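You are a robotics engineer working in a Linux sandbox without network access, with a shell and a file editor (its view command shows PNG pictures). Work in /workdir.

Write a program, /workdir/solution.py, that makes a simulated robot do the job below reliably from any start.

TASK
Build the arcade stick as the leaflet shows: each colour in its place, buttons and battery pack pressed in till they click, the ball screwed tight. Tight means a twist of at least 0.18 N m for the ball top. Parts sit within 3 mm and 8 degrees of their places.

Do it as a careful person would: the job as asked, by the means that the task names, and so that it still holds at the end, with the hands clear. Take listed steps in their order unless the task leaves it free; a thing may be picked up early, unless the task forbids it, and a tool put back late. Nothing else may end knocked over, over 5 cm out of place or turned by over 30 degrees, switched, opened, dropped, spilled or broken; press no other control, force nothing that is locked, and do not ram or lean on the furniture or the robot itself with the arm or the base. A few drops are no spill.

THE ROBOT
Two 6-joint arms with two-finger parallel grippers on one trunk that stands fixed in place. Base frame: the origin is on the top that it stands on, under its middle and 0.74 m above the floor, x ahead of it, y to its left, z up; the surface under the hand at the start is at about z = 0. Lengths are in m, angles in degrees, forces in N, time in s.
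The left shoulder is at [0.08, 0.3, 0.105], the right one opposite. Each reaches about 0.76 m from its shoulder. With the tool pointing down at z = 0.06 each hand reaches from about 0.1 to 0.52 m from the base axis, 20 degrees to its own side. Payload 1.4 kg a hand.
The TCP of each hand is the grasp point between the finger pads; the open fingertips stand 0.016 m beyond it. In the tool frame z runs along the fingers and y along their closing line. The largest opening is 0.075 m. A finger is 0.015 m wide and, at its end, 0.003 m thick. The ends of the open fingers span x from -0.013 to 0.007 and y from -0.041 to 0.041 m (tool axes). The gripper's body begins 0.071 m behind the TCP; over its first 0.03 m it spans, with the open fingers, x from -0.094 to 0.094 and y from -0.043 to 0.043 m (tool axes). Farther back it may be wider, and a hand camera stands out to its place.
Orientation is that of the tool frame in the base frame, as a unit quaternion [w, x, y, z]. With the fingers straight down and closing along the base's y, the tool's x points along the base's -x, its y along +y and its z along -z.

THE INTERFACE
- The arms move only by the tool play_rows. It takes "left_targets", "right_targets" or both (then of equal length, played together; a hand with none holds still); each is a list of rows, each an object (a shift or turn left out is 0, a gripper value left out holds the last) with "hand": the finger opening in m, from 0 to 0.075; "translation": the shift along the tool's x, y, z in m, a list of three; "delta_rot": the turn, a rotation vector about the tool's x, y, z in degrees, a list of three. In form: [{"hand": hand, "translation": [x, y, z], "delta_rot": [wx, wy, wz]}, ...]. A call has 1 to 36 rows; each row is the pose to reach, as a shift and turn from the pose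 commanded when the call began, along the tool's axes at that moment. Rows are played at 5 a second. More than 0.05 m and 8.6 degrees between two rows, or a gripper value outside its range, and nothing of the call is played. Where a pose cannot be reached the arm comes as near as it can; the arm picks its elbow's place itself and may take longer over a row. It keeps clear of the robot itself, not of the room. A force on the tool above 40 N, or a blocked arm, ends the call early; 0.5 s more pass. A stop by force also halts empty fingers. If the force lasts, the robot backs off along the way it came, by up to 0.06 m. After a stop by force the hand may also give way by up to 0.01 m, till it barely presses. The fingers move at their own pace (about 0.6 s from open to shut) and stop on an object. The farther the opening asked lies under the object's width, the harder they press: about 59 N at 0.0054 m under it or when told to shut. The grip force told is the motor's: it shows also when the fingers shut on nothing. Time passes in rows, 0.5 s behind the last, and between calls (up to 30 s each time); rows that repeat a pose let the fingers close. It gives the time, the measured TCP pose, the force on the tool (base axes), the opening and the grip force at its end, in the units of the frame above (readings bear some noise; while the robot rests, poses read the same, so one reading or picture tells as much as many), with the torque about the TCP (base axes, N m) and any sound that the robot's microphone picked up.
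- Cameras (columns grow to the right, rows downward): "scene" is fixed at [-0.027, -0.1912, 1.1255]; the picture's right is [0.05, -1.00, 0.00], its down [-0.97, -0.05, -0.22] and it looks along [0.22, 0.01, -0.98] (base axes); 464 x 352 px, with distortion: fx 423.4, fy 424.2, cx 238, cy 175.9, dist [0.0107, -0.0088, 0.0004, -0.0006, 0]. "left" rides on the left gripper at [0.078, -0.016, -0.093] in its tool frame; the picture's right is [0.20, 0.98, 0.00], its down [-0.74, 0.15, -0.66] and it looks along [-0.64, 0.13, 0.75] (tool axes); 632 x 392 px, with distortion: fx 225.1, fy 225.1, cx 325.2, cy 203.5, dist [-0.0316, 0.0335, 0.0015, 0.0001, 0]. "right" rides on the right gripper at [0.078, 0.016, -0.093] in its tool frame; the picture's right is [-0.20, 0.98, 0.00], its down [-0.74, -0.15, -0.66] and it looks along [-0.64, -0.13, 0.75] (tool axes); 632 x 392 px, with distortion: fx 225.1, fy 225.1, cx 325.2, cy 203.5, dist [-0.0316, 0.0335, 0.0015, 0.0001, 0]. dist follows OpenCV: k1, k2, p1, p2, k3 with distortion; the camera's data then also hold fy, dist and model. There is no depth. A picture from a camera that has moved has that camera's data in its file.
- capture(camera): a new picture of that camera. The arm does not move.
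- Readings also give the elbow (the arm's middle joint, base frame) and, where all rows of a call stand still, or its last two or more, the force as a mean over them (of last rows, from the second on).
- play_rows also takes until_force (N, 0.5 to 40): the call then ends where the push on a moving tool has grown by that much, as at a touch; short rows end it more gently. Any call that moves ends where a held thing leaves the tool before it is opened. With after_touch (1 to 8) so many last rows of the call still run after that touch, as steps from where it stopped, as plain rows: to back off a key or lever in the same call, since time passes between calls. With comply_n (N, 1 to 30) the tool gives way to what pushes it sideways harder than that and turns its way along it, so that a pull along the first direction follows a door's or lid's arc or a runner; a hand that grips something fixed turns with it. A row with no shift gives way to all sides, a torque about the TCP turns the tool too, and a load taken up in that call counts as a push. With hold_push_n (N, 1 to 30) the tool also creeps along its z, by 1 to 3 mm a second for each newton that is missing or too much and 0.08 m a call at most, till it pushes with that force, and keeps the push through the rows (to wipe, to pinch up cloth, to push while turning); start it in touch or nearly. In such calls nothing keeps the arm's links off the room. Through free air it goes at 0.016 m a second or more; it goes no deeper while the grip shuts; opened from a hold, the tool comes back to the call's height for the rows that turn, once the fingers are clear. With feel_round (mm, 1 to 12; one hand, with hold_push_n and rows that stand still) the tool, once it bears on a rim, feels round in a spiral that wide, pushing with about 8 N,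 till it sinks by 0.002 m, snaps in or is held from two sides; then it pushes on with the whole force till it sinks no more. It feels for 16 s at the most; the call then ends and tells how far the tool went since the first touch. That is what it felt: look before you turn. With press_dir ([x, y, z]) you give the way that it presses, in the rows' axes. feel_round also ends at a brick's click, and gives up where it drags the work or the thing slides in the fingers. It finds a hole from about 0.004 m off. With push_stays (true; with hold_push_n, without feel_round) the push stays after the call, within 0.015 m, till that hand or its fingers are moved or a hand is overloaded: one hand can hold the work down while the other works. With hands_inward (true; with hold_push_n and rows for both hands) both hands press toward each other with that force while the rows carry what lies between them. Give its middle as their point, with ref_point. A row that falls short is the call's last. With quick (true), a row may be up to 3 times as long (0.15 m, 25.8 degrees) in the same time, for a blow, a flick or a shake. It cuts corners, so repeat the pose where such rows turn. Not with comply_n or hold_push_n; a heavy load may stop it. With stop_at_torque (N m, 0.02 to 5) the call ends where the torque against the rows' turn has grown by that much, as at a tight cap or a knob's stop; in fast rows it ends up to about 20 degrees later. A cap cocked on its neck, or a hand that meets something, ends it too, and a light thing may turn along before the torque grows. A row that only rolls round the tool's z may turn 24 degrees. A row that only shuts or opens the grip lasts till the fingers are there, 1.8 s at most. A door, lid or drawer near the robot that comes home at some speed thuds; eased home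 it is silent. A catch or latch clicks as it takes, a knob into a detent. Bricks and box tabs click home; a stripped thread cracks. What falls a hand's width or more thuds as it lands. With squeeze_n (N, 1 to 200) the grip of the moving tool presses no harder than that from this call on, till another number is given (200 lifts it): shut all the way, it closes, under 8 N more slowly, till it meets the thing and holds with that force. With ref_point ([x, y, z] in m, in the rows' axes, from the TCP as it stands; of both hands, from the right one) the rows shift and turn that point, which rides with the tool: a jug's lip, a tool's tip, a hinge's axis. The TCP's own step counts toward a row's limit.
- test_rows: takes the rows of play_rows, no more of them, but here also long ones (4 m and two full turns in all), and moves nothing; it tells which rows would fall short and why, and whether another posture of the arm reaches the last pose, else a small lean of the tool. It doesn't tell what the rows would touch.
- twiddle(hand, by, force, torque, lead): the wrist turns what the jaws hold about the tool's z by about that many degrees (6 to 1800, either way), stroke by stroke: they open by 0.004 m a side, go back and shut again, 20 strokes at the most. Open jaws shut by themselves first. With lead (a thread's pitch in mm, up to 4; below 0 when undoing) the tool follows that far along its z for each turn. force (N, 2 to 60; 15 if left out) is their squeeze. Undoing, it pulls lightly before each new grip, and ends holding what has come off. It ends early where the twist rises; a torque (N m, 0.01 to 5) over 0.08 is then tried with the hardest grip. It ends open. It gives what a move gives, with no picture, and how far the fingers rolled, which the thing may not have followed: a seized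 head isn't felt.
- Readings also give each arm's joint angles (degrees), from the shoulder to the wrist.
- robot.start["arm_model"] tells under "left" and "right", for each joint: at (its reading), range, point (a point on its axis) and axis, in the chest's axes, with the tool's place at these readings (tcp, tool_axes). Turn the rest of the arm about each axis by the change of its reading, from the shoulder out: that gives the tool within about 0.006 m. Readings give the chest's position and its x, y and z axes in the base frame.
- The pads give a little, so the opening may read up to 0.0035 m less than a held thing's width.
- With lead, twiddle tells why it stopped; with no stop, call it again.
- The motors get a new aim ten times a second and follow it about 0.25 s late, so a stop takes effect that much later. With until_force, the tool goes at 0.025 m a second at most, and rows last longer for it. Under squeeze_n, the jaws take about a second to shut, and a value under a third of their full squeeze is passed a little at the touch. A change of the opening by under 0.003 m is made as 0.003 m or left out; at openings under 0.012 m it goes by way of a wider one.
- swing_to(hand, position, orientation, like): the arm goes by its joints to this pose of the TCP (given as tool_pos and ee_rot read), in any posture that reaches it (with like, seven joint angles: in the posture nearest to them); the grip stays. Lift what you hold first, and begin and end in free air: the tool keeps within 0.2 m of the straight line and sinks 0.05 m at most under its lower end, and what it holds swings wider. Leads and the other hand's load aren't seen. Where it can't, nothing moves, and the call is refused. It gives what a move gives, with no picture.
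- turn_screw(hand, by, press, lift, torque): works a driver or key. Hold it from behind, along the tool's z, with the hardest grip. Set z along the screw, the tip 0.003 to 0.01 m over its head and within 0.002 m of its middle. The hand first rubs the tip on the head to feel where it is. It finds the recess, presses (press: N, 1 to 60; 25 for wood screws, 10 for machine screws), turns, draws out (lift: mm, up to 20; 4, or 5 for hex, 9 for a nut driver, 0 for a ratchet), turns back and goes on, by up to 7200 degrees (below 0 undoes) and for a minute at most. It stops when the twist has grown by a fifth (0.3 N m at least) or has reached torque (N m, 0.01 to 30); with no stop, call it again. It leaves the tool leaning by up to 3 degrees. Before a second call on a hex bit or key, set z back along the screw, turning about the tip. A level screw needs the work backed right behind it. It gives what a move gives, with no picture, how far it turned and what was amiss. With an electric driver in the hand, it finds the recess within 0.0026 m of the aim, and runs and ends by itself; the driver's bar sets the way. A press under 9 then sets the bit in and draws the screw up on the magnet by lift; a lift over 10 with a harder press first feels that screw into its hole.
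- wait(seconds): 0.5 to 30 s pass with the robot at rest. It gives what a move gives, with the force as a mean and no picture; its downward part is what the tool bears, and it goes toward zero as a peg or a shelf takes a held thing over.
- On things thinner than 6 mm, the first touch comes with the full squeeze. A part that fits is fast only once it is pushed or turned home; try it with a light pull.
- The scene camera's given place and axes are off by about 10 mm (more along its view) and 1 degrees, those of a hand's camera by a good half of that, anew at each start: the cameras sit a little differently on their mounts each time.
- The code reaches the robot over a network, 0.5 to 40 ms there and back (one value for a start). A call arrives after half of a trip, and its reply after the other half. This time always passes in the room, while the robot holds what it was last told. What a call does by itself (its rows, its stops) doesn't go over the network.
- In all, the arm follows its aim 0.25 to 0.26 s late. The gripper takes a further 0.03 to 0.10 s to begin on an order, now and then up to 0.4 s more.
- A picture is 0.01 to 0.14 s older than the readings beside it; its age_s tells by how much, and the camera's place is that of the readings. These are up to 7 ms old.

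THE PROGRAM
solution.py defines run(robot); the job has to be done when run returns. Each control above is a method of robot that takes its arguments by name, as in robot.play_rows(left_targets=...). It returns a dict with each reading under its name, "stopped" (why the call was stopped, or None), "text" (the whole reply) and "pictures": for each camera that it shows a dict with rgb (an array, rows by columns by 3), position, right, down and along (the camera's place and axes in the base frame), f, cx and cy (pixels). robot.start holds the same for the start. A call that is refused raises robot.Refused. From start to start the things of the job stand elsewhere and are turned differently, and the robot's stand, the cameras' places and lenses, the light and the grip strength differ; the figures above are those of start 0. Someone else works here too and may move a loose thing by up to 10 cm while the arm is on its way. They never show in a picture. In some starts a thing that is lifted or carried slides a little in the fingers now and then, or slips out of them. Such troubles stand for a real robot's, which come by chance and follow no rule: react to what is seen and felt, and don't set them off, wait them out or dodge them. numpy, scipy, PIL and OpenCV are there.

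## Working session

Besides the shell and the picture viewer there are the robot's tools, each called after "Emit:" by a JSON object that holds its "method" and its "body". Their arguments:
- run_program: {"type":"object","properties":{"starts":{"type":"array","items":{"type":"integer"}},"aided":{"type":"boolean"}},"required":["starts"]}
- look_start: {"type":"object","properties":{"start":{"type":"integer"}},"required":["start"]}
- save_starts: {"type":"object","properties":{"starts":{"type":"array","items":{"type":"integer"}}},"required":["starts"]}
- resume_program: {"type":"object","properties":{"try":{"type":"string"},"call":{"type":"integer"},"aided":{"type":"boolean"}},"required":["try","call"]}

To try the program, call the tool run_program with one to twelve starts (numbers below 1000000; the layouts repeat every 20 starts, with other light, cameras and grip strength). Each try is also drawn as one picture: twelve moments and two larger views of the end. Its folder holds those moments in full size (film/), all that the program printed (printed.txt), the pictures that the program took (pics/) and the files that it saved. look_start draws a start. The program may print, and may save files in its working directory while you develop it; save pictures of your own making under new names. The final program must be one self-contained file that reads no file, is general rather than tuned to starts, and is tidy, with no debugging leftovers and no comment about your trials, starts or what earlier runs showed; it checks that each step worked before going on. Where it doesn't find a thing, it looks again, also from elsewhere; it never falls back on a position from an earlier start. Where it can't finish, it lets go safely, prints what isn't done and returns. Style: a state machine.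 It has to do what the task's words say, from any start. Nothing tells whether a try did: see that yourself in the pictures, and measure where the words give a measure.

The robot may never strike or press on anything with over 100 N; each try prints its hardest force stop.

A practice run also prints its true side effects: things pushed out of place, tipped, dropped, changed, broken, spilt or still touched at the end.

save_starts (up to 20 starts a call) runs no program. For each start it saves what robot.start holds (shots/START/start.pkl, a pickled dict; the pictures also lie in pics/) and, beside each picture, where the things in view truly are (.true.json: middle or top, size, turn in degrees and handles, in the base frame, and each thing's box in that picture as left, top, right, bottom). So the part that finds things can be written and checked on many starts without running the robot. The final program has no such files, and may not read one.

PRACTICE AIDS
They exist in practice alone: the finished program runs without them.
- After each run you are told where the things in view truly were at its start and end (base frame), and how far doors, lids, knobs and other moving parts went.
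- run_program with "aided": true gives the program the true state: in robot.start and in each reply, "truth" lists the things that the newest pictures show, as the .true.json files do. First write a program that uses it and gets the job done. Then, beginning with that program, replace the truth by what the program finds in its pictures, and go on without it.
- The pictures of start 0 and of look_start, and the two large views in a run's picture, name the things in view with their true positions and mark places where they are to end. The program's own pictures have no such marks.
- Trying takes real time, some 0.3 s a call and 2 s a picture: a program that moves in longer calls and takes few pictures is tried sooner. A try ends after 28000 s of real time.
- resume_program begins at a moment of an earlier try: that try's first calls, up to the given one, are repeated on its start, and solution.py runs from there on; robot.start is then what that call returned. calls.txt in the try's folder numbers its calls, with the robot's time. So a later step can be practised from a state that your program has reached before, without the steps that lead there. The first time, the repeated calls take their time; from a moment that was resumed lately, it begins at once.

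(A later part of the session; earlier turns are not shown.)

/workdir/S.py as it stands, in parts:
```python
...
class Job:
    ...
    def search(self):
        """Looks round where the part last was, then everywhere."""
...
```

View /workdir/v/a.png

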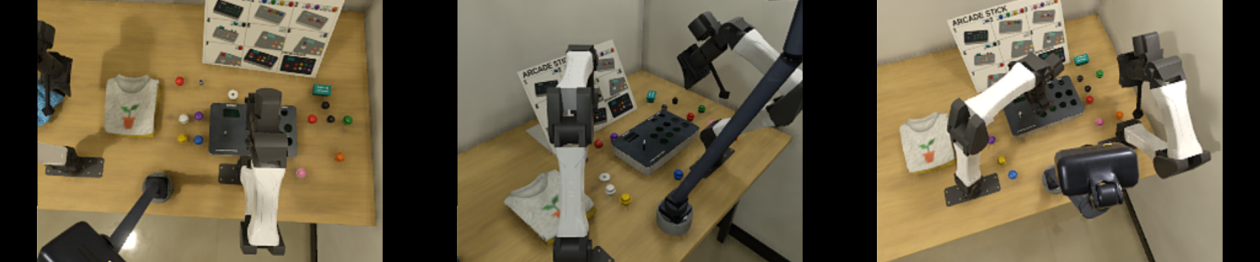

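Emit:
{"method": "run_program", "body": {"starts": [20,21,22,24,25,27,28,32,34,35], "aided": true}}

```text
start 20: the program ran to its end; ended at 844 s after 594 calls; force stops 1, the hardest at 40 N; side effects: as sleeve is still touched; picture: runs/013_start20/film.png
truly, at the start (base frame, m): arcade stick case middle [0.211, -0.311, 0.044], turned -89.0 degrees; dust cover middle [0.346, -0.24, 0.004], turned -60.0 degrees; lever sleeve middle [0.386, -0.121, 0.011], turned -85.0 degrees; red arcade button middle [0.266, -0.523, 0.014], turned -98.0 degrees; yellow arcade button middle [0.173, -0.068, 0.014], turned -67.0 degrees; green arcade button middle [0.268, -0.648, 0.014], turned -116.0 degrees; blue arcade button middle [0.171, -0.125, 0.014], turned -88.0 degrees; orange arcade button middle [0.135, -0.615, 0.014], turned -91.0 degrees; white arcade button middle [0.245, -0.069, 0.014], turned -91.0 degrees; purple arcade button middle [0.257, -0.121, 0.014], turned -98.0 degrees; pink arcade button middle [0.074, -0.482, 0.014], turned -112.0 degrees; small black button middle [0.269, -0.589, 0.014], turned -85.0 degrees; small black button middle [0.319, -0.572, 0.014], turned -72.0 degrees; battery pack middle [0.373, -0.557, 0.016], turned -94.0 degrees; ball top middle [0.385, -0.044, 0.016], turned -97.0 degrees; leaflet middle [0.541, -0.339, 0.133], turned -95.0 degrees
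truly, at the end (base frame, m): arcade stick case middle [0.212, -0.311, 0.044], turned -89.0 degrees; dust cover middle [0.189, -0.217, 0.05], turned -113.0 degrees; lever sleeve middle [0.212, -0.299, 0.235], turned -126.0 degrees; yellow arcade button middle [0.226, -0.343, 0.046], turned -136.0 degrees; green arcade button middle [0.227, -0.387, 0.046], turned 5.0 degrees; blue arcade button middle [0.221, -0.431, 0.046], turned 122.0 degrees; orange arcade button middle [0.169, -0.3, 0.046], turned -72.0 degrees; white arcade button middle [0.18, -0.344, 0.046], turned 130.0 degrees; purple arcade button middle [0.181, -0.388, 0.046], turned 82.0 degrees; pink arcade button middle [0.175, -0.432, 0.046], turned -142.0 degrees; small black button middle [0.275, -0.372, 0.046], turned -46.0 degrees; small black button middle [0.276, -0.422, 0.054], turned 46.0 degrees; battery pack middle [0.266, -0.236, 0.042], turned -89.0 degrees; ball top middle [0.385, -0.044, 0.016], turned -97.0 degrees; leaflet middle [0.541, -0.339, 0.133], turned -95.0 degrees
Not done: red button, start button, sleeve, ball top
END calls 594 pics 130 real 916 sim 844.2

start 21: the program ran to its end; ended at 1073 s after 802 calls; force stops 1, the hardest at 40 N; side effects: none; picture: runs/013_start21/film.png
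truly, at the start (base frame, m): arcade stick case middle [0.255, -0.221, 0.044], turned -89.0 degrees; dust cover middle [0.26, 0.029, 0.004], turned -91.0 degrees; lever sleeve middle [0.368, 0.018, 0.011], turned -115.0 degrees; red arcade button middle [0.261, -0.442, 0.014], turned -93.0 degrees; yellow arcade button middle [0.143, 0.051, 0.014], turned -89.0 degrees; green arcade button middle [0.261, -0.524, 0.014], turned -93.0 degrees; blue arcade button middle [0.094, -0.144, 0.014], turned -104.0 degrees; orange arcade button middle [0.069, -0.456, 0.014], turned -69.0 degrees; white arcade button middle [0.202, 0.057, 0.014], turned -69.0 degrees; purple arcade button middle [0.381, -0.128, 0.014], turned -89.0 degrees; small black button middle [0.379, -0.418, 0.014], turned -95.0 degrees; small black button middle [0.381, -0.495, 0.014], turned -55.0 degrees; battery pack middle [0.473, -0.441, 0.016], turned -59.0 degrees; ball top middle [0.395, -0.063, 0.016], turned -73.0 degrees; folded white t-shirt middle [0.294, 0.22, 0.031], turned -89.0 degrees; folded yellow t-shirt middle [0.286, 0.212, 0.01], turned -91.0 degrees
truly, at the end (base frame, m): arcade stick case middle [0.255, -0.221, 0.044], turned -89.0 degrees; dust cover middle [0.232, -0.127, 0.05], turned -95.0 degrees; lever sleeve middle [0.232, -0.126, 0.065], turned 147.0 degrees; red arcade button middle [0.259, -0.209, 0.046], turned -22.0 degrees; yellow arcade button middle [0.27, -0.253, 0.046], turned -159.0 degrees; green arcade button middle [0.27, -0.297, 0.046], turned -13.0 degrees; blue arcade button middle [0.265, -0.341, 0.046], turned 47.0 degrees; orange arcade button middle [0.213, -0.21, 0.046], turned 42.0 degrees; white arcade button middle [0.224, -0.254, 0.046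], turned -168.0 degrees; purple arcade button middle [0.381, -0.128, 0.014], turned -89.0 degrees; pink arcade button middle [0.219, -0.342, 0.046], turned -13.0 degrees; small black button middle [0.319, -0.282, 0.046], turned -33.0 degrees; small black button middle [0.32, -0.328, 0.046], turned 43.0 degrees; battery pack middle [0.31, -0.146, 0.043], turned 91.0 degrees; ball top middle [0.232, -0.126, 0.092], turned -89.0 degrees; leaflet middle [0.563, -0.133, 0.133], turned -91.0 degrees
Not done: purple button, battery pack
END calls 802 pics 146 real 1335 sim 1072.7

start 22: the program ran to its end; ended at 1327 s after 1329 calls; force stops 0; side effects: none; picture: runs/013_start22/film.png
truly, at the start (base frame, m): arcade stick case middle [0.282, -0.144, 0.044], turned -94.0 degrees; dust cover middle [0.34, 0.085, 0.004], turned -63.0 degrees; lever sleeve middle [0.31, 0.139, 0.011], turned -61.0 degrees; red arcade button middle [0.249, -0.337, 0.014], turned -99.0 degrees; yellow arcade button middle [0.153, 0.148, 0.014], turned -60.0 degrees; green arcade button middle [0.256, -0.414, 0.014], turned -107.0 degrees; blue arcade button middle [0.099, 0.008, 0.014], turned -97.0 degrees; orange arcade button middle [0.111, -0.417, 0.014], turned -110.0 degrees; white arcade button middle [0.238, 0.136, 0.014], turned -126.0 degrees; purple arcade button middle [0.254, 0.059, 0.014], turned -92.0 degrees; small black button middle [0.393, -0.345, 0.014], turned -69.0 degrees; small black button middle [0.313, -0.451, 0.014], turned -83.0 degrees; battery pack middle [0.384, -0.421, 0.016], turned -83.0 degrees; ball top middle [0.425, 0.126, 0.016], turned -100.0 degrees; folded white t-shirt middle [0.294, 0.32, 0.031], turned -89.0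 degrees; folded yellow t-shirt middle [0.286, 0.312, 0.01], turned -91.0 degrees
truly, at the end (base frame, m): arcade stick case middle [0.282, -0.144, 0.044], turned -94.0 degrees; dust cover middle [0.267, -0.047, 0.05], turned -163.0 degrees; lever sleeve middle [0.267, -0.047, 0.065], turned 173.0 degrees; red arcade button middle [0.287, -0.132, 0.046], turned 7.0 degrees; yellow arcade button middle [0.153, 0.148, 0.014], turned -60.0 degrees; green arcade button middle [0.291, -0.22, 0.046], turned -80.0 degrees; blue arcade button middle [0.283, -0.264, 0.046], turned -91.0 degrees; orange arcade button middle [0.241, -0.129, 0.046], turned -95.0 degrees; white arcade button middle [0.248, -0.174, 0.046], turned 37.0 degrees; purple arcade button middle [0.246, -0.217, 0.046], turned -24.0 degrees; pink arcade button middle [0.128, -0.361, 0.014], turned -95.0 degrees; small black button middle [0.338, -0.256, 0.046], turned -53.0 degrees; small black button middle [0.341, -0.21, 0.046], turned -57.0 degrees; battery pack middle [0.343, -0.073, 0.043], turned 86.0 degrees; ball top middle [0.267, -0.047, 0.093], turned -174.0 degrees; folded white t-shirt middle [0.294, 0.32, 0.031], turned -89.0 degrees
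Not done: yellow button, pink button, battery pack
END calls 1328 pics 145 real 1605 sim 1326.8

start 24: the program ran to its end; ended at 1132 s after 773 calls; force stops 0; side effects: none; picture: runs/013_start24/film.png
truly, at the start (base frame, m): arcade stick case middle [0.228, -0.334, 0.044], turned -91.0 degrees; dust cover middle [0.361, -0.23, 0.004], turned -88.0 degrees; lever sleeve middle [0.219, -0.066, 0.011], turned -106.0 degrees; red arcade button middle [0.266, -0.53, 0.014], turned -72.0 degrees; yellow arcade button middle [0.067, -0.091, 0.014], turned -58.0 degrees; green arcade button middle [0.249, -0.602, 0.014], turned -89.0 degrees; blue arcade button middle [0.138, -0.109, 0.014], turned -105.0 degrees; orange arcade button middle [0.111, -0.586, 0.014], turned -97.0 degrees; white arcade button middle [0.203, -0.111, 0.014], turned -80.0 degrees; purple arcade button middle [0.266, -0.118, 0.014], turned -103.0 degrees; pink arcade button middle [0.185, -0.559, 0.014], turned -105.0 degrees; small black button middle [0.387, -0.547, 0.014], turned -84.0 degrees; small black button middle [0.365, -0.629, 0.014], turned -61.0 degrees; battery pack middle [0.372, -0.458, 0.016], turned -84.0 degrees; ball top middle [0.398, -0.071, 0.016], turned -96.0 degrees; folded white t-shirt middle [0.294, 0.12, 0.031], turned -89.0 degrees
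truly, at the end (base frame, m): arcade stick case middle [0.228, -0.334, 0.044], turned -91.0 degrees; dust cover middle [0.208, -0.239, 0.05], turned -176.0 degrees; lever sleeve middle [0.208, -0.239, 0.065], turned -137.0 degrees; red arcade button middle [0.233, -0.322, 0.046], turned -2.0 degrees; yellow arcade button middle [0.242, -0.367, 0.046], turned -118.0 degrees; green arcade button middle [0.241, -0.411, 0.046], turned -9.0 degrees; blue arcade button middle [0.234, -0.454, 0.046], turned 135.0 degrees; orange arcade button middle [0.187, -0.321, 0.046], turned -67.0 degrees; white arcade button middle [0.196, -0.366, 0.046], turned -170.0 degrees; purple arcade button middle [0.195, -0.41, 0.046], turned 87.0 degrees; pink arcade button middle [0.188, -0.454, 0.046], turned 175.0 degrees; small black button middle [0.387, -0.547, 0.014], turned -84.0 degrees; small black button middle [0.365, -0.629, 0.014], turned -61.0 degrees; battery pack middle [0.285, -0.444, 0.062], turned 30.0 degrees; ball top middle [0.208, -0.239, 0.092], turned -20.0 degrees; leaflet middle [0.523, -0.392, 0.133], turned -88.0 degrees
Not done: battery pack, select button, start button
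END calls 773 pics 123 real 1378 sim 1132.0

start 25: the program ran to its end; ended at 1083 s after 787 calls; force stops 0; side effects: none; picture: runs/013_start25/film.png
truly, at the start (base frame, m): arcade stick case middle [0.232, -0.313, 0.044], turned -87.0 degrees; dust cover middle [0.378, -0.207, 0.004], turned -115.0 degrees; lever sleeve middle [0.393, -0.093, 0.011], turned -87.0 degrees; red arcade button middle [0.265, -0.51, 0.014], turned -96.0 degrees; yellow arcade button middle [0.104, -0.039, 0.014], turned -86.0 degrees; green arcade button middle [0.268, -0.625, 0.014], turned -93.0 degrees; blue arcade button middle [0.167, -0.113, 0.014], turned -98.0 degrees; orange arcade button middle [0.183, -0.635, 0.014], turned -58.0 degrees; white arcade button middle [0.373, -0.039, 0.014], turned -106.0 degrees; purple arcade button middle [0.262, -0.113, 0.014], turned -76.0 degrees; pink arcade button middle [0.079, -0.473, 0.014], turned -55.0 degrees; small black button middle [0.397, -0.464, 0.014], turned -94.0 degrees; small black button middle [0.381, -0.627, 0.014], turned -62.0 degrees; battery pack middle [0.377, -0.538, 0.016], turned -73.0 degrees; ball top middle [0.396, -0.141, 0.016], turned -56.0 degrees; leaflet middle [0.573, -0.278, 0.133], turned -96.0 degrees
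truly, at the end (base frame, m): arcade stick case middle [0.232, -0.313, 0.044], turned -87.0 degrees; dust cover middle [0.205, -0.22, 0.05], turned -179.0 degrees; lever sleeve middle [0.205, -0.219, 0.065], turned -161.0 degrees; red arcade button middle [0.236, -0.301, 0.046], turned -30.0 degrees; yellow arcade button middle [0.248, -0.344, 0.046], turned 178.0 degrees; green arcade button middle [0.251, -0.388, 0.046], turned 141.0 degrees; blue arcade button middle [0.247, -0.433, 0.046], turned 96.0 degrees; orange arcade button middle [0.19, -0.304, 0.046], turned -55.0 degrees; white arcade button middle [0.202, -0.347, 0.046], turned -123.0 degrees; purple arcade button middle [0.205, -0.391, 0.046], turned 127.0 degrees; pink arcade button middle [0.201, -0.435, 0.046], turned -61.0 degrees; small black button middle [0.299, -0.371, 0.046], turned 40.0 degrees; small black button middle [0.301, -0.417, 0.046], turned -168.0 degrees; battery pack middle [0.284, -0.235, 0.042], turned -87.0 degrees; ball top middle [0.205, -0.22, 0.092], turned -95.0 degrees; leaflet middle [0.573, -0.278, 0.133], turned -96.0 degrees
The arcade stick is built.
END calls 787 pics 129 real 1258 sim 1082.8

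start 27: the program ran to its end; ended at 1114 s after 797 calls; force stops 1, the hardest at 40 N; side effects: none; picture: runs/013_start27/film.png
truly, at the start (base frame, m): arcade stick case middle [0.263, -0.231, 0.044], turned -79.0 degrees; dust cover middle [0.29, -0.013, 0.004], turned -100.0 degrees; lever sleeve middle [0.353, -0.037, 0.011], turned -84.0 degrees; red arcade button middle [0.269, -0.443, 0.014], turned -81.0 degrees; yellow arcade button middle [0.072, -0.078, 0.014], turned -71.0 degrees; green arcade button middle [0.247, -0.542, 0.014], turned -99.0 degrees; blue arcade button middle [0.112, -0.014, 0.014], turned -93.0 degrees; orange arcade button middle [0.129, -0.482, 0.014], turned -80.0 degrees; white arcade button middle [0.237, 0.056, 0.014], turned -115.0 degrees; purple arcade button middle [0.227, -0.019, 0.014], turned -111.0 degrees; pink arcade button middle [0.212, -0.472, 0.014], turned -78.0 degrees; small black button middle [0.347, -0.449, 0.014], turned -101.0 degrees; small black button middle [0.305, -0.518, 0.014], turned -83.0 degrees; battery pack middle [0.409, -0.454, 0.016], turned -85.0 degrees; ball top middle [0.403, 0.003, 0.016], turned -76.0 degrees; folded white t-shirt middle [0.294, 0.22, 0.031], turned -89.0 degrees
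truly, at the end (base frame, m): arcade stick case middle [0.263, -0.232, 0.044], turned -79.0 degrees; dust cover middle [0.222, -0.143, 0.05], turned -139.0 degrees; lever sleeve middle [0.223, -0.143, 0.065], turned -119.0 degrees; red arcade button middle [0.264, -0.219, 0.046], turned -30.0 degrees; yellow arcade button middle [0.283, -0.26, 0.046], turned 10.0 degrees; green arcade button middle [0.291, -0.304, 0.046], turned -129.0 degrees; blue arcade button middle [0.294, -0.348, 0.046], turned -62.0 degrees; orange arcade button middle [0.219, -0.228, 0.046], turned -47.0 degrees; white arcade button middle [0.238, -0.269, 0.046], turned 160.0 degrees; purple arcade button middle [0.246, -0.312, 0.046], turned -49.0 degrees; pink arcade button middle [0.249, -0.357, 0.046], turned 32.0 degrees; small black button middle [0.346, -0.325, 0.046], turned 5.0 degrees; small black button middle [0.337, -0.28, 0.046], turned -22.0 degrees; battery pack middle [0.303, -0.147, 0.042], turned -79.0 degrees; ball top middle [0.223, -0.143, 0.092], turned -150.0 degrees; leaflet middle [0.568, -0.164, 0.133], turned -93.0 degrees
The arcade stick is built.
END calls 797 pics 126 real 1298 sim 1114.2

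start 28: the program ran to its end; ended at 1048 s after 747 calls; force stops 0; side effects: none; picture: runs/013_start28/film.png
truly, at the start (base frame, m): arcade stick case middle [0.226, -0.337, 0.044], turned -93.0 degrees; dust cover middle [0.358, -0.202, 0.004], turned -97.0 degrees; lever sleeve middle [0.306, -0.112, 0.011], turned -92.0 degrees; red arcade button middle [0.251, -0.546, 0.014], turned -89.0 degrees; yellow arcade button middle [0.105, -0.098, 0.014], turned -54.0 degrees; green arcade button middle [0.252, -0.637, 0.014], turned -83.0 degrees; blue arcade button middle [0.079, -0.163, 0.014], turned -105.0 degrees; orange arcade button middle [0.068, -0.515, 0.014], turned -116.0 degrees; white arcade button middle [0.179, -0.081, 0.014], turned -100.0 degrees; purple arcade button middle [0.241, -0.08, 0.014], turned -77.0 degrees; pink arcade button middle [0.132, -0.555, 0.014], turned -84.0 degrees; small black button middle [0.373, -0.522, 0.014], turned -80.0 degrees; small black button middle [0.425, -0.509, 0.014], turned -82.0 degrees; battery pack middle [0.442, -0.579, 0.016], turned -85.0 degrees; ball top middle [0.382, -0.074, 0.016], turned -78.0 degrees; leaflet middle [0.537, -0.262, 0.133], turned -87.0 degrees
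truly, at the end (base frame, m): arcade stick case middle [0.225, -0.338, 0.044], turned -92.0 degrees; dust cover middle [0.208, -0.242, 0.05], turned -89.0 degrees; lever sleeve middle [0.208, -0.243, 0.065], turned -127.0 degrees; red arcade button middle [0.23, -0.326, 0.046], turned -42.0 degrees; yellow arcade button middle [0.238, -0.37, 0.046], turned 164.0 degrees; green arcade button middle [0.236, -0.414, 0.046], turned 144.0 degrees; blue arcade button middle [0.228, -0.458, 0.046], turned 83.0 degrees; orange arcade button middle [0.184, -0.324, 0.046], turned 2.0 degrees; white arcade button middle [0.192, -0.368, 0.046], turned -152.0 degrees; purple arcade button middle [0.19, -0.412, 0.046], turned 120.0 degrees; pink arcade button middle [0.182, -0.456, 0.046], turned -147.0 degrees; small black button middle [0.286, -0.402, 0.047], turned 122.0 degrees; small black button middle [0.284, -0.448, 0.046], turned 26.0 degrees; battery pack middle [0.284, -0.26, 0.054], turned -92.0 degrees; ball top middle [0.207, -0.242, 0.092], turned -134.0 degrees; leaflet middle [0.537, -0.262, 0.133], turned -87.0 degrees
Not done: battery pack, select button
END calls 747 pics 130 real 1261 sim 1047.6

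start 32: the program ran to its end; ended at 1247 s after 853 calls; force stops 1, the hardest at 40 N; side effects: none; picture: runs/013_start32/film.png
truly, at the start (base frame, m): arcade stick case middle [0.261, -0.343, 0.044], turned -86.0 degrees; dust cover middle [0.314, -0.147, 0.004], turned -76.0 degrees; lever sleeve middle [0.386, -0.14, 0.011], turned -50.0 degrees; red arcade button middle [0.257, -0.544, 0.014], turned -70.0 degrees; yellow arcade button middle [0.099, -0.087, 0.014], turned -63.0 degrees; green arcade button middle [0.241, -0.639, 0.014], turned -100.0 degrees; blue arcade button middle [0.171, -0.097, 0.014], turned -124.0 degrees; orange arcade button middle [0.092, -0.594, 0.014], turned -100.0 degrees; white arcade button middle [0.245, -0.044, 0.014], turned -93.0 degrees; purple arcade button middle [0.249, -0.133, 0.014], turned -89.0 degrees; pink arcade button middle [0.082, -0.516, 0.014], turned -88.0 degrees; small black button middle [0.397, -0.486, 0.014], turned -84.0 degrees; small black button middle [0.326, -0.541, 0.014], turned -89.0 degrees; battery pack middle [0.387, -0.601, 0.016], turned -81.0 degrees; ball top middle [0.421, -0.089, 0.016], turned -114.0 degrees; leaflet middle [0.536, -0.362, 0.133], turned -87.0 degrees
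truly, at the end (base frame, m): arcade stick case middle [0.26, -0.344, 0.044], turned -86.0 degrees; dust cover middle [0.233, -0.251, 0.05], turned -132.0 degrees; lever sleeve middle [0.233, -0.25, 0.065], turned -106.0 degrees; red arcade button middle [0.264, -0.331, 0.046], turned 4.0 degrees; yellow arcade button middle [0.276, -0.375, 0.046], turned 171.0 degrees; green arcade button middle [0.279, -0.419, 0.046], turned 143.0 degrees; blue arcade button middle [0.276, -0.463, 0.046], turned 78.0 degrees; orange arcade button middle [0.218, -0.334, 0.046], turned -77.0 degrees; white arcade button middle [0.231, -0.377, 0.046], turned 170.0 degrees; purple arcade button middle [0.233, -0.421, 0.046], turned 114.0 degrees; pink arcade button middle [0.23, -0.466, 0.046], turned -135.0 degrees; small black button middle [0.33, -0.447, 0.046], turned 69.0 degrees; small black button middle [0.327, -0.402, 0.046], turned 14.0 degrees; battery pack middle [0.312, -0.263, 0.053], turned -86.0 degrees; ball top middle [0.233, -0.25, 0.092], turned -135.0 degrees; leaflet middle [0.536, -0.362, 0.133], turned -87.0 degrees
Not done: battery pack
END calls 853 pics 141 real 1513 sim 1247.4

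start 34: the program ran to its end; ended at 1248 s after 858 calls; force stops 1, the hardest at 40 N; side effects: none; picture: runs/013_start34/film.png
truly, at the start (base frame, m): arcade stick case middle [0.229, -0.217, 0.044], turned -91.0 degrees; dust cover middle [0.289, -0.022, 0.004], turned -89.0 degrees; lever sleeve middle [0.368, 0.04, 0.011], turned -77.0 degrees; red arcade button middle [0.133, -0.425, 0.014], turned -117.0 degrees; yellow arcade button middle [0.105, -0.01, 0.014], turned -77.0 degrees; green arcade button middle [0.254, -0.453, 0.014], turned -101.0 degrees; blue arcade button middle [0.073, -0.09, 0.014], turned -77.0 degrees; orange arcade button middle [0.24, -0.538, 0.014], turned -53.0 degrees; white arcade button middle [0.245, 0.044, 0.014], turned -122.0 degrees; purple arcade button middle [0.201, -0.025, 0.014], turned -79.0 degrees; pink arcade button middle [0.191, -0.437, 0.014], turned -96.0 degrees; small black button middle [0.348, -0.399, 0.014], turned -84.0 degrees; small black button middle [0.307, -0.549, 0.014], turned -98.0 degrees; battery pack middle [0.379, -0.516, 0.016], turned -94.0 degrees; ball top middle [0.379, -0.007, 0.016], turned -95.0 degrees; folded white t-shirt middle [0.294, 0.22, 0.031], turned -89.0 degrees
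truly, at the end (base frame, m): arcade stick case middle [0.229, -0.216, 0.044], turned -91.0 degrees; dust cover middle [0.208, -0.121, 0.05], turned 176.0 degrees; lever sleeve middle [0.209, -0.121, 0.065], turned -22.0 degrees; red arcade button middle [0.233, -0.205, 0.046], turned 13.0 degrees; yellow arcade button middle [0.243, -0.249, 0.046], turned -67.0 degrees; green arcade button middle [0.242, -0.293, 0.046], turned 39.0 degrees; blue arcade button middle [0.235, -0.337, 0.046], turned 122.0 degrees; orange arcade button middle [0.187, -0.204, 0.046], turned -81.0 degrees; white arcade button middle [0.197, -0.248, 0.046], turned 78.0 degrees; purple arcade button middle [0.196, -0.292, 0.046], turned 173.0 degrees; pink arcade button middle [0.189, -0.336, 0.046], turned -154.0 degrees; small black button middle [0.291, -0.279, 0.046], turned 42.0 degrees; small black button middle [0.291, -0.325, 0.046], turned -50.0 degrees; battery pack middle [0.286, -0.142, 0.053], turned 89.0 degrees; ball top middle [0.208, -0.121, 0.092], turned -147.0 degrees; leaflet middle [0.521, -0.263, 0.133], turned -90.0 degrees
Not done: battery pack
END calls 858 pics 157 real 1420 sim 1247.9

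start 35: the program ran to its end; ended at 1060 s after 747 calls; force stops 0; side effects: none; picture: runs/013_start35/film.png
truly, at the start (base frame, m): arcade stick case middle [0.23, -0.236, 0.044], turned -92.0 degrees; dust cover middle [0.343, -0.04, 0.004], turned -88.0 degrees; lever sleeve middle [0.261, 0.069, 0.011], turned -83.0 degrees; red arcade button middle [0.363, -0.359, 0.014], turned -70.0 degrees; yellow arcade button middle [0.172, 0.038, 0.014], turned -126.0 degrees; green arcade button middle [0.266, -0.462, 0.014], turned -101.0 degrees; blue arcade button middle [0.068, -0.107, 0.014], turned -54.0 degrees; orange arcade button middle [0.108, -0.45, 0.014], turned -108.0 degrees; white arcade button middle [0.152, -0.027, 0.014], turned -70.0 degrees; purple arcade button middle [0.247, -0.006, 0.014], turned -72.0 degrees; pink arcade button middle [0.189, -0.439, 0.014], turned -86.0 degrees; small black button middle [0.32, -0.424, 0.014], turned -79.0 degrees; small black button middle [0.252, -0.542, 0.014], turned -109.0 degrees; battery pack middle [0.379, -0.5, 0.016], turned -76.0 degrees; ball top middle [0.373, 0.033, 0.016], turned -110.0 degrees; folded white t-shirt middle [0.294, 0.22, 0.031], turned -89.0 degrees
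truly, at the end (base frame, m): arcade stick case middle [0.229, -0.236, 0.044], turned -92.0 degrees; dust cover middle [0.211, -0.14, 0.05], turned -164.0 degrees; lever sleeve middle [0.21, -0.14, 0.065], turned -93.0 degrees; red arcade button middle [0.234, -0.224, 0.046], turned -120.0 degrees; yellow arcade button middle [0.242, -0.268, 0.046], turned 3.0 degrees; green arcade button middle [0.241, -0.312, 0.046], turned 32.0 degrees; blue arcade button middle [0.233, -0.356, 0.046], turned -6.0 degrees; orange arcade button middle [0.188, -0.223, 0.046], turned 0.0 degrees; white arcade button middle [0.196, -0.267, 0.046], turned 168.0 degrees; purple arcade button middle [0.195, -0.311, 0.046], turned 176.0 degrees; pink arcade button middle [0.188, -0.355, 0.046], turned -17.0 degrees; small black button middle [0.289, -0.346, 0.046], turned 80.0 degrees; small black button middle [0.29, -0.3, 0.046], turned -109.0 degrees; battery pack middle [0.288, -0.163, 0.043], turned 88.0 degrees; ball top middle [0.211, -0.14, 0.092], turned 139.0 degrees; leaflet middle [0.525, -0.211, 0.133], turned -88.0 degrees
Not done: battery pack
END calls 747 pics 128 real 1297 sim 1059.6
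```

```bash
cd /workdir; cat > fails.py <<'E'
import sys,glob,re,itertools
run=int(sys.argv[1])
for d in sorted(glob.glob(f'runs/{run:03d}_start*'),key=lambda d:int(d.split('start')[-1])):
    if len(sys.argv)>2 and d.split('start')[-1] not in sys.argv[2:]: continue
    part='';n='';ev=[]
    for l in open(d+'/out.txt'):
        m=re.match(r'([A-Z_]+) (.*?) ?(\d+)$',l)
        if m:
            n=m[3]
            if m[1]=='THINK': part=m[2].split()[0]
        if l.startswith('!!'): ev.append((part,l[10:].strip()[:48],n))
        elif l.startswith('Trace'): ev.append((part,'TRACEBACK',n))
        elif 'heard' in l and not re.search(r'heard: (snap|click)$',l.strip()): ev.append((part,re.search(r'heard: [^/]*',l)[0].strip(),n))
    out=[]
    for k,g in itertools.groupby(ev,key=lambda e:e[:2]):
        g=list(g); out.append(f'{k[0]}:{k[1]}'+(f' x{len(g)}' if len(g)>1 else '')+f'@{g[0][2]}')
    print(d.split('start')[-1],'|',' | '.join(out))
E
python fails.py 13
```

```text
20 | red:stopped in row 6 (right hand): the force on the @93 | red:no click@106 | yellow:heard: snap@144 | green:heard: snap@180 | blue:heard: snap@211 | orange:heard: snap@247 | white:heard: snap@281 | purple:heard: snap@313 | pink:heard: snap@344 | battery:heard: snap@374 | select:heard: snap@410 | start:the case is not made out x8@439 | dust:the case has moved@488 | sleeve:the case has moved x2@526 | sleeve:the case is not made out@549 | sleeve:the case has moved@551 | sleeve:the case is not made out@564 | sleeve:the case has moved x2@566 | sleeve:the case is not made out@589
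21 | purple:gone from under the hand@281 | purple:gone from between the fingers@292 | purple:gone from under the hand@305 | purple:gone from between the fingers@317 | purple:gone from under the hand x2@329 | purple:gone from between the fingers@348 | purple:gone from under the hand@358 | battery:the case is not made out x8@415 | sleeve:stopped in row 8 (right hand): the force on the @563 | ball:the case is not made out@604
22 | yellow:the fingers met something x4@103 | yellow:gone from under the hand@144 | yellow:the fingers met something x2@152 | yellow:gone from under the hand@173 | orange:a row fell short@251 | purple:it does not go in@390 | pink:a row fell short@441 | pink:no way to take it@446 | pink:a row fell short@560 | pink:no way to take it@565 | pink:a row fell short@678 | pink:no way to take it@683 | pink:a row fell short@796 | pink:no way to take it@801 | battery:the case is not made out x8@893 | dust:the case has moved x2@1007 | sleeve:it does not go in x6@1060
24 | green:no clear way x2@143 | battery:no clear way x8@337 | select:no clear way@346 | select:the case is not made out x7@350 | start:no clear way@384 | start:it does not go in x4@391 | start:the case is not made out x2@438 | start:it does not go in@453 | dust:gone from under the hand@463
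25 | yellow:a row fell short@125 | white:not the width of the part@272 | white:not where it was@282 | battery:the case is not made out x2@405
27 | yellow:a row fell short x2@115 | green:gone from under the hand@172 | green:not where it was@177 | dust:stopped in row 10 (right hand): the force on the@530
28 | blue:a row fell short@165 | battery:no click@371 | select:the case is not made out x8@404 | dust:gone from between the fingers@480
32 | white:not where it was@258 | white:the fingers met something x4@272 | white:not made out@334 | battery:it does not go in x2@462 | battery:no click@487 | select:the case is not made out x3@519 | dust:stopped in row 9 (right hand): the force on the @600
34 | yellow:not made out@191 | blue:not made out@264 | purple:not made out@368 | battery:the case is not made out x8@456 | sleeve:not where it was@591 | sleeve:stopped in row 8 (right hand): the force on the @617
35 | battery:the case is not made out x8@364
```

```bash
cd /workdir; cat > seg.sh <<'E'
#!/bin/bash
# seg.sh run start from to : part of out.txt between call numbers
python - "$@" <<'P'
import sys,re
run,st,a,b=sys.argv[1:5]; a=int(a); b=int(b); n=0
for l in open(f'/workdir/runs/{int(run):03d}_start{st}/out.txt'):
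    m=re.match(r'([A-Z_]+) (.*?) ?(\d+)$',l)
    if m: n=int(m[3])
    if a<=n<=b: print(l.rstrip()[:int(sys.argv[5]) if len(sys.argv)>5 else 170])
P
E
chmod +x seg.sh; ./seg.sh 13 20 75 108 260; echo; ./seg.sh 13 21 555 570 260; echo;  ./seg.sh 13 27 525 535 260
```

```text
STRADDLE  75
   locate [0.74 0.16 0.23] [65, 13, 21] [ 0.42  0.22 -0.02]
   table 0.5 push 7.3
TAKE  80
   locate [0.63 0.25 0.65] [49, 18, 50] [-1.31  1.41 -0.03]
   take [-1.02 -0.21 -0.19  0.09 -0.13 -0.06] opening 33.1
BRING  86
   held [ 4.24 -0.04  0.33 -0.03  0.31 -0.02] 33 0.72
   case [-0.08  0.03 -1.08 -0.05  0.31  0.14] 235 0.95 [0.1  0.08 0.17]
ALIGN  89
   held [ 5.28 -0.19  0.27  0.03  0.32 -0.01] 40 0.89
   case [-0.07 -0.93 -0.21 -0.17  0.07 -0.04] 212 0.9 [0.08 0.07 0.12]
   align [-0.1  -0.46  0.7   0.19 -0.11  0.29] 93
INSERT  93
   [94 play_rows] stops so far: 1, the hardest at 40 N / stopped in row 6 (right hand): the force on the tool passed its limit at 40 N (the readings are from after the stop); the commanded pose is now the measured one
   [95 swing_to] stops so far: 1, the hardest at 40 N
!! FAILED stopped in row 6 (right hand): the force on the tool passed its limit at 40 N (the readings are from after the stop); the commanded pose is now the measured one
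RECOVER  95
   [96 play_rows] stops so far: 1, the hardest at 40 N
BRING  96
   [98 play_rows] stops so far: 1, the hardest at 40 N
   held [ 1.95 -0.2   0.11  0.02  0.11  0.  ] 3 0.06
   case [ 0.15  0.36  0.3   0.2   0.11 -0.37] 232 0.94 [0.1  0.08 0.18]
ALIGN  99
   [100 play_rows] stops so far: 1, the hardest at 40 N
   held [ 0.11  0.    0.03  0.   -0.02  0.  ] 4 0.09
   case [ 0.26 -0.08 -0.44 -0.1   0.12  0.1 ] 216 0.91 [0.08 0.07 0.12]
   [102 play_rows] stops so far: 1, the hardest at 40 N
   align [-0.72  0.03 -0.57  0.1  -0.08 -0.34] 102
INSERT  102
   [103 play_rows] stops so far: 1, the hardest at 40 N
   insert gap 0.7 push 14.6 [ 6.2   1.05 -5.14  0.25  1.67  0.17]
LET_GO  103
   [104 play_rows] stops so far: 1, the hardest at 40 N
   [105 play_rows] stops so far: 1, the hardest at 40 N
   [106 play_rows] stops so far: 1, the hardest at 40 N
PRESS  106
   case [ 0.41 -1.15  0.7  -0.19 -0.14  0.04] 241 0.86 [0.09 0.07 0.12]
   [108 play_rows] stops so far: 1, the hardest at 40 N
   [109 play_rows] stops so far: 1, the hardest at 40 N
   [110 play_rows] stops so far: 1, the hardest at 40 N
   [111 play_rows] stops so far: 1, the hardest at 40 N
   [112 play_rows] stops so far: 1, the hardest at 40 N
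   [113 play_rows] stops so far: 1, the hardest at 40 N
   [114 play_rows] stops so far: 1, the hardest at 40 N
   [115 play_rows] stops so far: 1, the hardest at 40 N
   [116 play_rows] stops so far: 1, the hardest at 40 N
   press gap 8.6 push 22.9 [ 7.82 -0.69 -8.86  0.81  2.59 -0.57]
   [117 play_rows] stops so far: 1, the hardest at 40 N
   press gap 5.3 push 27.1 [11.08  0.13 -5.54  0.75  3.46 -0.62]
   [118 play_rows] stops so far: 1, the hardest at 40 N
   [119 play_rows] stops so far: 1, the hardest at 40 N
!! FAILED no click

BRING  556
   held [ 0.7  -0.14  0.04  0.01 -0.32  0.  ] 13 0.36
   case [-0.05  0.06  0.05 -0.   -0.04  0.14] 259 0.8 [0.12 0.08 0.17]
ALIGN  559
   held [ 0.55 -0.01  0.09  0.   -0.02  0.  ] 9 0.28
   case [-0.53 -0.37 -0.44  0.02 -0.05  0.16] 256 0.8 [0.12 0.08 0.17]
   align [-0.16 -0.36 -0.09  0.09  0.12 -0.21] 563
INSERT  563
   insert gap -0.2 push 1.4 [  0.33   0.16 -27.76  -0.1   -0.27   0.38]
   [565 play_rows] stops so far: 1, the hardest at 40 N / stopped in row 8 (right hand): the force on the tool passed its limit at 40 N (the readings are from after the stop); the commanded pose is now the measured one
   [566 swing_to] stops so far: 1, the hardest at 40 N
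!! FAILED stopped in row 8 (right hand): the force on the tool passed its limit at 40 N (the readings are from after the stop); the commanded pose is now the measured one
RECOVER  566
   [567 play_rows] stops so far: 1, the hardest at 40 N
BRING  567
   [569 play_rows] stops so far: 1, the hardest at 40 N
   held [ 2.43 -0.19  0.12  0.    0.08  0.  ] 6 0.18
   case [ 0.45  0.74  0.4   0.08  0.03 -0.11] 263 0.81 [0.12 0.08 0.17]
ALIGN  570
   [571 play_rows] stops so far: 1, the hardest at 40 N
   held [-2.91  0.01 -0.17  0.   -0.2   0.  ] 6 0.17
   case [-0.5  -0.24 -0.05 -0.05 -0.08  0.09] 247 0.77 [0.12 0.08 0.17]
   [573 play_rows] stops so far: 1, the hardest at 40 N
   [574 play_rows] stops so far: 1, the hardest at 40 N
   [575 play_rows] stops so far: 1, the hardest at 40 N
   align [ 0.12  0.17  0.01  0.07 -0.1  -0.11] 575

ALIGN  527
   held [ 0.27  0.05 -0.02  0.    0.05 -0.  ] 23 0.47
   case [-0.81  0.18 -0.38  0.1  -0.03  0.45] 224 0.77 [0.12 0.07 0.16]
   align [-0.5   0.16 -0.19  0.03  0.08  0.33] 530
INSERT  530
   insert gap 0.2 push 0.9 [ -0.61   0.48 -36.24   0.11   0.33  -0.03]
   [532 play_rows] stops so far: 1, the hardest at 40 N / stopped in row 10 (right hand): the force on the tool passed its limit at 40 N (the readings are from after the stop); the commanded pose is now the measured one
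   [533 swing_to] stops so far: 1, the hardest at 40 N
!! FAILED stopped in row 10 (right hand): the force on the tool passed its limit at 40 N (the readings are from after the stop); the commanded pose is now the measured one
RECOVER  533
   [534 play_rows] stops so far: 1, the hardest at 40 N
BRING  534
   [536 play_rows] stops so far: 1, the hardest at 40 N
   held [ 2.15  0.13  0.04 -0.    0.45  0.  ] 17 0.35
   case [0.41 0.48 0.45 0.01 0.02 0.01] 237 0.79 [0.12 0.07 0.16]
```

```bash
cd /workdir; ./seg.sh 13 25 395 440 150 | head -60; echo; ./seg.sh 13 25 600 800 200 | grep -E "turn|regrip|insert|SCREW" | cut -c1-150 | awk 'NR<4 || NR%4==0 || /regrip/' | tail -22;  ./seg.sh 13 25 600 800 200 | grep -E "turn" | tail -4
```

```text
TAKE  397
   locate [0.82 0.18 0.82] [94, 17, 94] [ 0.16  0.73 -0.03]
   take [-1.08 -0.22 -1.29 -0.04  0.11 -0.11] opening 35.7
BRING  402
   held [-0.14 -0.26 -0.35  0.02  0.97  0.12] 55 0.75
   case [-2.55  0.86  0.31 -0.02  0.76  0.06] 153 0.9 [0.11 0.16 0.25]
ALIGN  405
   held [-0.12 -0.32 -0.34 -0.03  0.91  0.16] 58 0.79
   case [ 0.18 -0.87 -0.19  0.27  0.22 -0.21] 95 0.69 [0.1  0.18 0.19]
   case [ 0.18 -0.87 -0.19  0.27  0.21 -0.21] 95 0.69 [0.1  0.18 0.2 ]
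!! FAILED the case is not made out
BRING  407
   held [-0.18 -0.23 -0.35  0.04  1.05  0.09] 54 0.74
   case [ 0.36  0.41 -0.21  0.05  0.05 -0.16] 145 0.87 [0.12 0.17 0.26]
ALIGN  410
   held [-0.11 -0.3  -0.36 -0.01  0.92  0.15] 58 0.79
   case [-0.74 -1.02 -0.04  0.31  0.2   0.22] 86 0.64 [0.1  0.19 0.2 ]
   case [-0.73 -0.98 -0.01  0.2   0.13  0.21] 86 0.64 [0.1  0.19 0.2 ]
!! FAILED the case is not made out
BRING  412
   held [-0.19 -0.22 -0.34  0.04  1.04  0.11] 55 0.75
   case [ 0.19 -0.56  0.12 -0.08 -0.   -0.  ] 146 0.87 [0.12 0.17 0.26]
ALIGN  415
   held [-0.15 -0.29 -0.33 -0.02  0.92  0.15] 59 0.81
   case [ 0.13 -0.68 -0.17  0.29  0.03  0.02] 99 0.71 [0.1  0.17 0.19]
   align [-0.08  0.64  0.28  0.12 -0.    0.03] 418
INSERT  418
   insert gap 0.6 push 11.8 [-0.81 -0.79 -3.36  0.02  0.27  0.04]
LET_GO  419
PRESS  422
   case [-0.1   0.24  0.72  0.36  0.32  0.08] 132 0.71 [0.09 0.13 0.19]
   press gap 0.2 push 10.5 [ 0.31 -0.08 -0.24  0.13  0.07 -0.04]
   press gap -0.5 push 14.9 [ 0.7  -0.26  0.49 -0.53  0.2  -0.05]
   [428 play_rows] heard: snap
   press gap -1.8 push 21.0 [ 0.17 -0.77  1.8  -0.72  0.55  0.04]
CHOOSE  430
THINK select button 430
  plan right tilt 0 costs 0.7 1.8 yaws -80 54
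APPROACH  432
   locate [0.95 0.   0.  ] [70, 19, 21] [-0.29  1.28 -0.01]
STRADDLE  435
   locate [0.59 0.38 0.36] [44, 28, 27] [ 0.35  1.89 -0.01]
   table -0.5 push 7.9
```

```bash
cd /workdir; sed -n '/THINK ball/,$p' runs/013_start25/out.txt | grep -vE "locate|case \[|held" | sed -E "s/\('arcad'[^)]*\),? ?//" | cut -c1-130 | awk '!/turn/ || NR%3==0' | head -50; for s in 21 22 24 27 28 32 34 35; do echo $s; grep -E "^   turn" runs/013_start$s/out.txt | sed -E "s/\('arcad'[^)]*\),? ?//" | tail -4 | cut -c1-110; done
```

```text
THINK ball top 556
  plan right tilt 0 costs 0.6 0.3 yaws 80 3
APPROACH  558
STRADDLE  561
   table -0.9 push 7.6
TAKE  564
   take [ 0.99 -0.82  1.39  0.14 -0.    0.01] opening 33.5
BRING  571
ALIGN  574
   align [-0.28 -0.37 -0.45  0.   -0.21 -0.16] 578
INSERT  578
   insert gap -0.5 push 9.0 [-0.66 -0.12  0.49 -0.09 -0.56 -0.17]
SCREW  579
   turn 30 lag -0.4 z 82.7 T 0.05 F [2.3, 2.4, 8.7] [('ball ', [0.205, -0.22, 0.097], -162.0, 0)]
   turn 75 lag -0.5 z 82.4 T 0.04 F [1.8, 0.5, 7.0] [('ball ', [0.205, -0.22, 0.096], 153.0, 0)]
   regrip 0.0325 [('ball ', [0.205, -0.219, 0.096], 139.0, 0)]
   turn 105 lag 0.9 z 81.1 T 0.02 F [-1.8, -0.5, 3.4] [('ball ', [0.205, -0.22, 0.096], 125.0, 0)]
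   turn 150 lag 0.5 z 80.4 T 0.02 F [-4.2, 1.1, 7.9] [('ball ', [0.205, -0.22, 0.096], 80.0, 0)]
   turn 195 lag 0.3 z 80.2 T 0.01 F [-0.9, -1.4, 7.8] [('ball ', [0.205, -0.219, 0.096], 36.0, 0)]
   turn 240 lag -0.3 z 80.2 T 0.04 F [1.6, 2.5, 9.7] [('ball ', [0.205, -0.22, 0.096], -9.0, 0)]
   turn 285 lag -0.4 z 80.3 T 0.05 F [3.0, 0.8, 10.0] [('ball ', [0.205, -0.22, 0.096], -54.0, 0)]
   turn 330 lag 0.1 z 79.5 T 0.05 F [1.1, 0.8, 9.1] [('ball ', [0.205, -0.22, 0.096], -98.0, 0)]
   regrip 0.0325 [('ball ', [0.205, -0.22, 0.096], -97.0, 0)]
   turn 360 lag 0.2 z 78.3 T -0.03 F [-3.7, 1.6, 7.2] [('ball ', [0.205, -0.22, 0.096], -126.0, 0)]
   turn 405 lag 0.0 z 77.9 T 0.02 F [-2.8, 0.9, 6.6] [('ball ', [0.205, -0.22, 0.096], -171.0, 0)]
   turn 450 lag 0.2 z 77.6 T 0.04 F [-2.3, -0.5, 5.9] [('ball ', [0.205, -0.22, 0.095], 144.0, 0)]
   turn 495 lag 0.1 z 77.7 T 0.04 F [2.0, 2.4, 11.4] [('ball ', [0.205, -0.22, 0.095], 100.0, 0)]
   turn 540 lag -0.4 z 78.2 T 0.02 F [2.3, 0.7, 10.0] [('ball ', [0.205, -0.22, 0.095], 54.0, 0)]
   regrip 0.0332 [('ball ', [0.205, -0.22, 0.095], 24.0, 0)]
   turn 615 lag -0.1 z 78.6 T 0.02 F [-5.5, -0.3, 5.4] [('ball ', [0.205, -0.22, 0.095], -21.0, 0)]
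   turn 660 lag 0.3 z 77.9 T 0.04 F [-1.5, -0.8, 6.6] [('ball ', [0.205, -0.22, 0.095], -66.0, 0)]
   turn 705 lag 0.2 z 78.2 T 0.08 F [0.6, 3.2, 8.2] [('ball ', [0.205, -0.22, 0.095], -111.0, 0)]
   turn 750 lag -0.2 z 77.8 T 0.05 F [2.0, 0.6, 6.7] [('ball ', [0.205, -0.22, 0.095], -156.0, 0)]
   turn 795 lag -0.4 z 78.0 T 0.03 F [2.7, -0.1, 8.6] [('ball ', [0.205, -0.22, 0.095], 159.0, 0)]
   regrip 0.0322 [('ball ', [0.205, -0.22, 0.094], 143.0, 0)]
   turn 825 lag 0.9 z 76.6 T 0.08 F [-1.9, -0.5, 4.1] [('ball ', [0.205, -0.22, 0.094], 129.0, 0)]
   turn 870 lag 0.3 z 75.8 T 0.04 F [-2.6, -0.1, 5.6] [('ball ', [0.205, -0.22, 0.094], 84.0, 0)]
   turn 915 lag 0.0 z 75.3 T 0.07 F [-3.5, 1.6, 6.4] [('ball ', [0.205, -0.22, 0.094], 39.0, 0)]
   turn 960 lag -0.2 z 75.4 T 0.01 F [2.9, 2.1, 9.2] [('ball ', [0.205, -0.22, 0.094], -7.0, 0)]
   turn 1005 lag -0.1 z 75.3 T 0.04 F [2.7, 0.1, 9.0] [('ball ', [0.205, -0.22, 0.094], -51.0, 0)]
   turn 1050 lag -0.2 z 74.8 T 0.06 F [1.4, -0.9, 9.6] [('ball ', [0.205, -0.22, 0.094], -97.0, 0)]
   regrip 0.0322 [('ball ', [0.205, -0.22, 0.094], -96.0, 0)]
   turn 1080 lag -0.3 z 75.2 T 0.07 F [-3.8, -0.6, 5.0] [('ball ', [0.205, -0.22, 0.094], -126.0, 0)]
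   turn 1125 lag 0.2 z 74.2 T 0.01 F [-2.7, 0.9, 6.7] [('ball ', [0.205, -0.22, 0.094], -170.0, 0)]
   turn 1170 lag -0.1 z 73.8 T 0.08 F [-0.8, -0.1, 7.7] [('ball ', [0.205, -0.22, 0.093], 145.0, 0)]
   turn 1215 lag -0.3 z 73.8 T 0.06 F [3.1, 2.0, 8.3] [('ball ', [0.205, -0.22, 0.093], 100.0, 0)]
   turn 1260 lag 0.2 z 73.6 T 0.06 F [1.6, 1.1, 7.0] [('ball ', [0.205, -0.22, 0.093], 56.0, 0)]
   regrip 0.0329 [('ball ', [0.205, -0.22, 0.093], 27.0, 0)]
   turn 1335 lag -0.1 z 72.5 T 0.02 F [-1.2, -1.3, 6.6] [('ball ', [0.205, -0.22, 0.093], -18.0, 0)]
   turn 1380 lag -0.2 z 72.1 T 0.04 F [-2.0, 0.8, 7.9] [('ball ', [0.205, -0.22, 0.093], -63.0, 0)]
21
   turn 1725 lag -0.1 z 71.8 T 0.01 F [2.4, 1.8, 6.3] [('ball ', [0.232, -0.126, 0.092], -44.0, 0)]
   turn 1740 lag -0.4 z 71.8 T 0.0 F [1.8, 0.9, 6.2] [('ball ', [0.232, -0.126, 0.092], -60.0, 0)]
   turn 1755 lag -0.1 z 71.7 T -0.02 F [1.4, 1.6, 6.2] [('ball ', [0.232, -0.126, 0.092], -75.0, 0)]
   turn 1770 lag 0.1 z 71.2 T 0.03 F [2.6, 2.1, 5.3] [('ball ', [0.232, -0.126, 0.092], -89.0, 0)]
22
   turn 1320 lag -0.6 z 89.1 T -0.01 F [2.1, -3.9, 5.4] [('ball ', [0.267, -0.047, 0.093], -130.0, 0)]
   turn 1335 lag -0.6 z 88.9 T 0.08 F [2.9, -4.9, 5.7] [('ball ', [0.267, -0.047, 0.093], -144.0, 0)]
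   turn 1350 lag -0.1 z 88.6 T -0.02 F [1.5, 0.1, 2.8] [('ball ', [0.267, -0.047, 0.093], -159.0, 0)]
   turn 1365 lag 0.5 z 88.3 T 0.02 F [0.9, -2.3, 5.0] [('ball ', [0.267, -0.047, 0.093], -174.0, 0)]
24
   turn 1710 lag 0.1 z 77.4 T -0.01 F [2.3, 0.2, 7.7] [('ball ', [0.208, -0.239, 0.092], 25.0, 0)]
   turn 1725 lag 0.3 z 77.3 T 0.06 F [1.8, 1.1, 9.9] [('ball ', [0.208, -0.239, 0.092], 10.0, 0)]
   turn 1740 lag 0.2 z 77.4 T 0.07 F [1.1, -0.7, 8.4] [('ball ', [0.208, -0.239, 0.092], -5.0, 0)]
   turn 1755 lag 0.2 z 77.3 T -0.02 F [-0.2, -1.1, 8.6] [('ball ', [0.208, -0.239, 0.092], -20.0, 0)]
27
   turn 1740 lag 0.1 z 68.6 T 0.07 F [3.5, 3.6, 7.2] [('ball ', [0.223, -0.143, 0.092], -105.0, 0)]
   turn 1755 lag 0.6 z 68.4 T 0.05 F [-0.5, 2.0, 5.5] [('ball ', [0.223, -0.143, 0.092], -119.0, 0)]
   turn 1770 lag -0.8 z 68.2 T 0.04 F [0.8, -0.5, 5.4] [('ball ', [0.223, -0.143, 0.092], -136.0, 0)]
   turn 1785 lag 0.5 z 68.1 T 0.05 F [1.4, 0.9, 6.0] [('ball ', [0.223, -0.143, 0.092], -150.0, 0)]
28
   turn 1710 lag -0.3 z 77.1 T 0.09 F [4.2, 1.3, 9.4] [('ball ', [0.208, -0.242, 0.092], -89.0, 0)]
   turn 1725 lag -0.2 z 77.2 T 0.02 F [1.8, -1.5, 8.8] [('ball ', [0.208, -0.242, 0.092], -104.0, 0)]
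   turn 1740 lag -0.4 z 77.1 T 0.03 F [1.0, -2.0, 9.1] [('ball ', [0.208, -0.242, 0.092], -119.0, 0)]
   turn 1755 lag 0.1 z 77.2 T 0.03 F [-0.5, -3.2, 10.0] [('ball ', [0.208, -0.242, 0.092], -134.0, 0)]
32
   turn 1755 lag -0.2 z 72.5 T 0.03 F [4.6, 0.4, 9.0] [('ball ', [0.233, -0.25, 0.092], -90.0, 0)]
   turn 1770 lag 0.5 z 72.1 T 0.07 F [1.1, 0.1, 8.7] [('ball ', [0.233, -0.25, 0.092], -104.0, 0)]
   turn 1785 lag -0.2 z 72.2 T 0.07 F [3.5, -1.2, 9.4] [('ball ', [0.233, -0.25, 0.092], -120.0, 0)]
   turn 1800 lag -0.1 z 72.1 T 0.05 F [0.5, -3.3, 9.2] [('ball ', [0.233, -0.25, 0.092], -135.0, 0)]
34
   turn 1695 lag 0.1 z 75.9 T 0.07 F [2.7, 1.9, 7.4] [('ball ', [0.208, -0.121, 0.092], -100.0, 0)]
   turn 1710 lag -0.4 z 75.9 T 0.06 F [3.7, 2.2, 7.7] [('ball ', [0.208, -0.121, 0.092], -116.0, 0)]
   turn 1725 lag -0.5 z 75.7 T 0.06 F [3.3, 1.7, 8.3] [('ball ', [0.208, -0.121, 0.092], -131.0, 0)]
   turn 1740 lag -0.4 z 75.7 T 0.05 F [3.2, -1.6, 7.1] [('ball ', [0.208, -0.121, 0.092], -146.0, 0)]
35
   turn 1695 lag -0.6 z 69.5 T 0.04 F [2.9, 3.4, 8.6] [('ball ', [0.211, -0.14, 0.092], -176.0, 0)]
   turn 1710 lag -0.5 z 69.1 T 0.06 F [3.1, 3.1, 9.0] [('ball ', [0.211, -0.14, 0.092], 169.0, 0)]
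   turn 1725 lag -0.0 z 68.9 T 0.06 F [1.9, 1.3, 8.8] [('ball ', [0.211, -0.14, 0.092], 154.0, 0)]
   turn 1740 lag -0.4 z 68.9 T 0.02 F [0.5, 0.7, 7.7] [('ball ', [0.211, -0.14, 0.092], 139.0, 0)]
```

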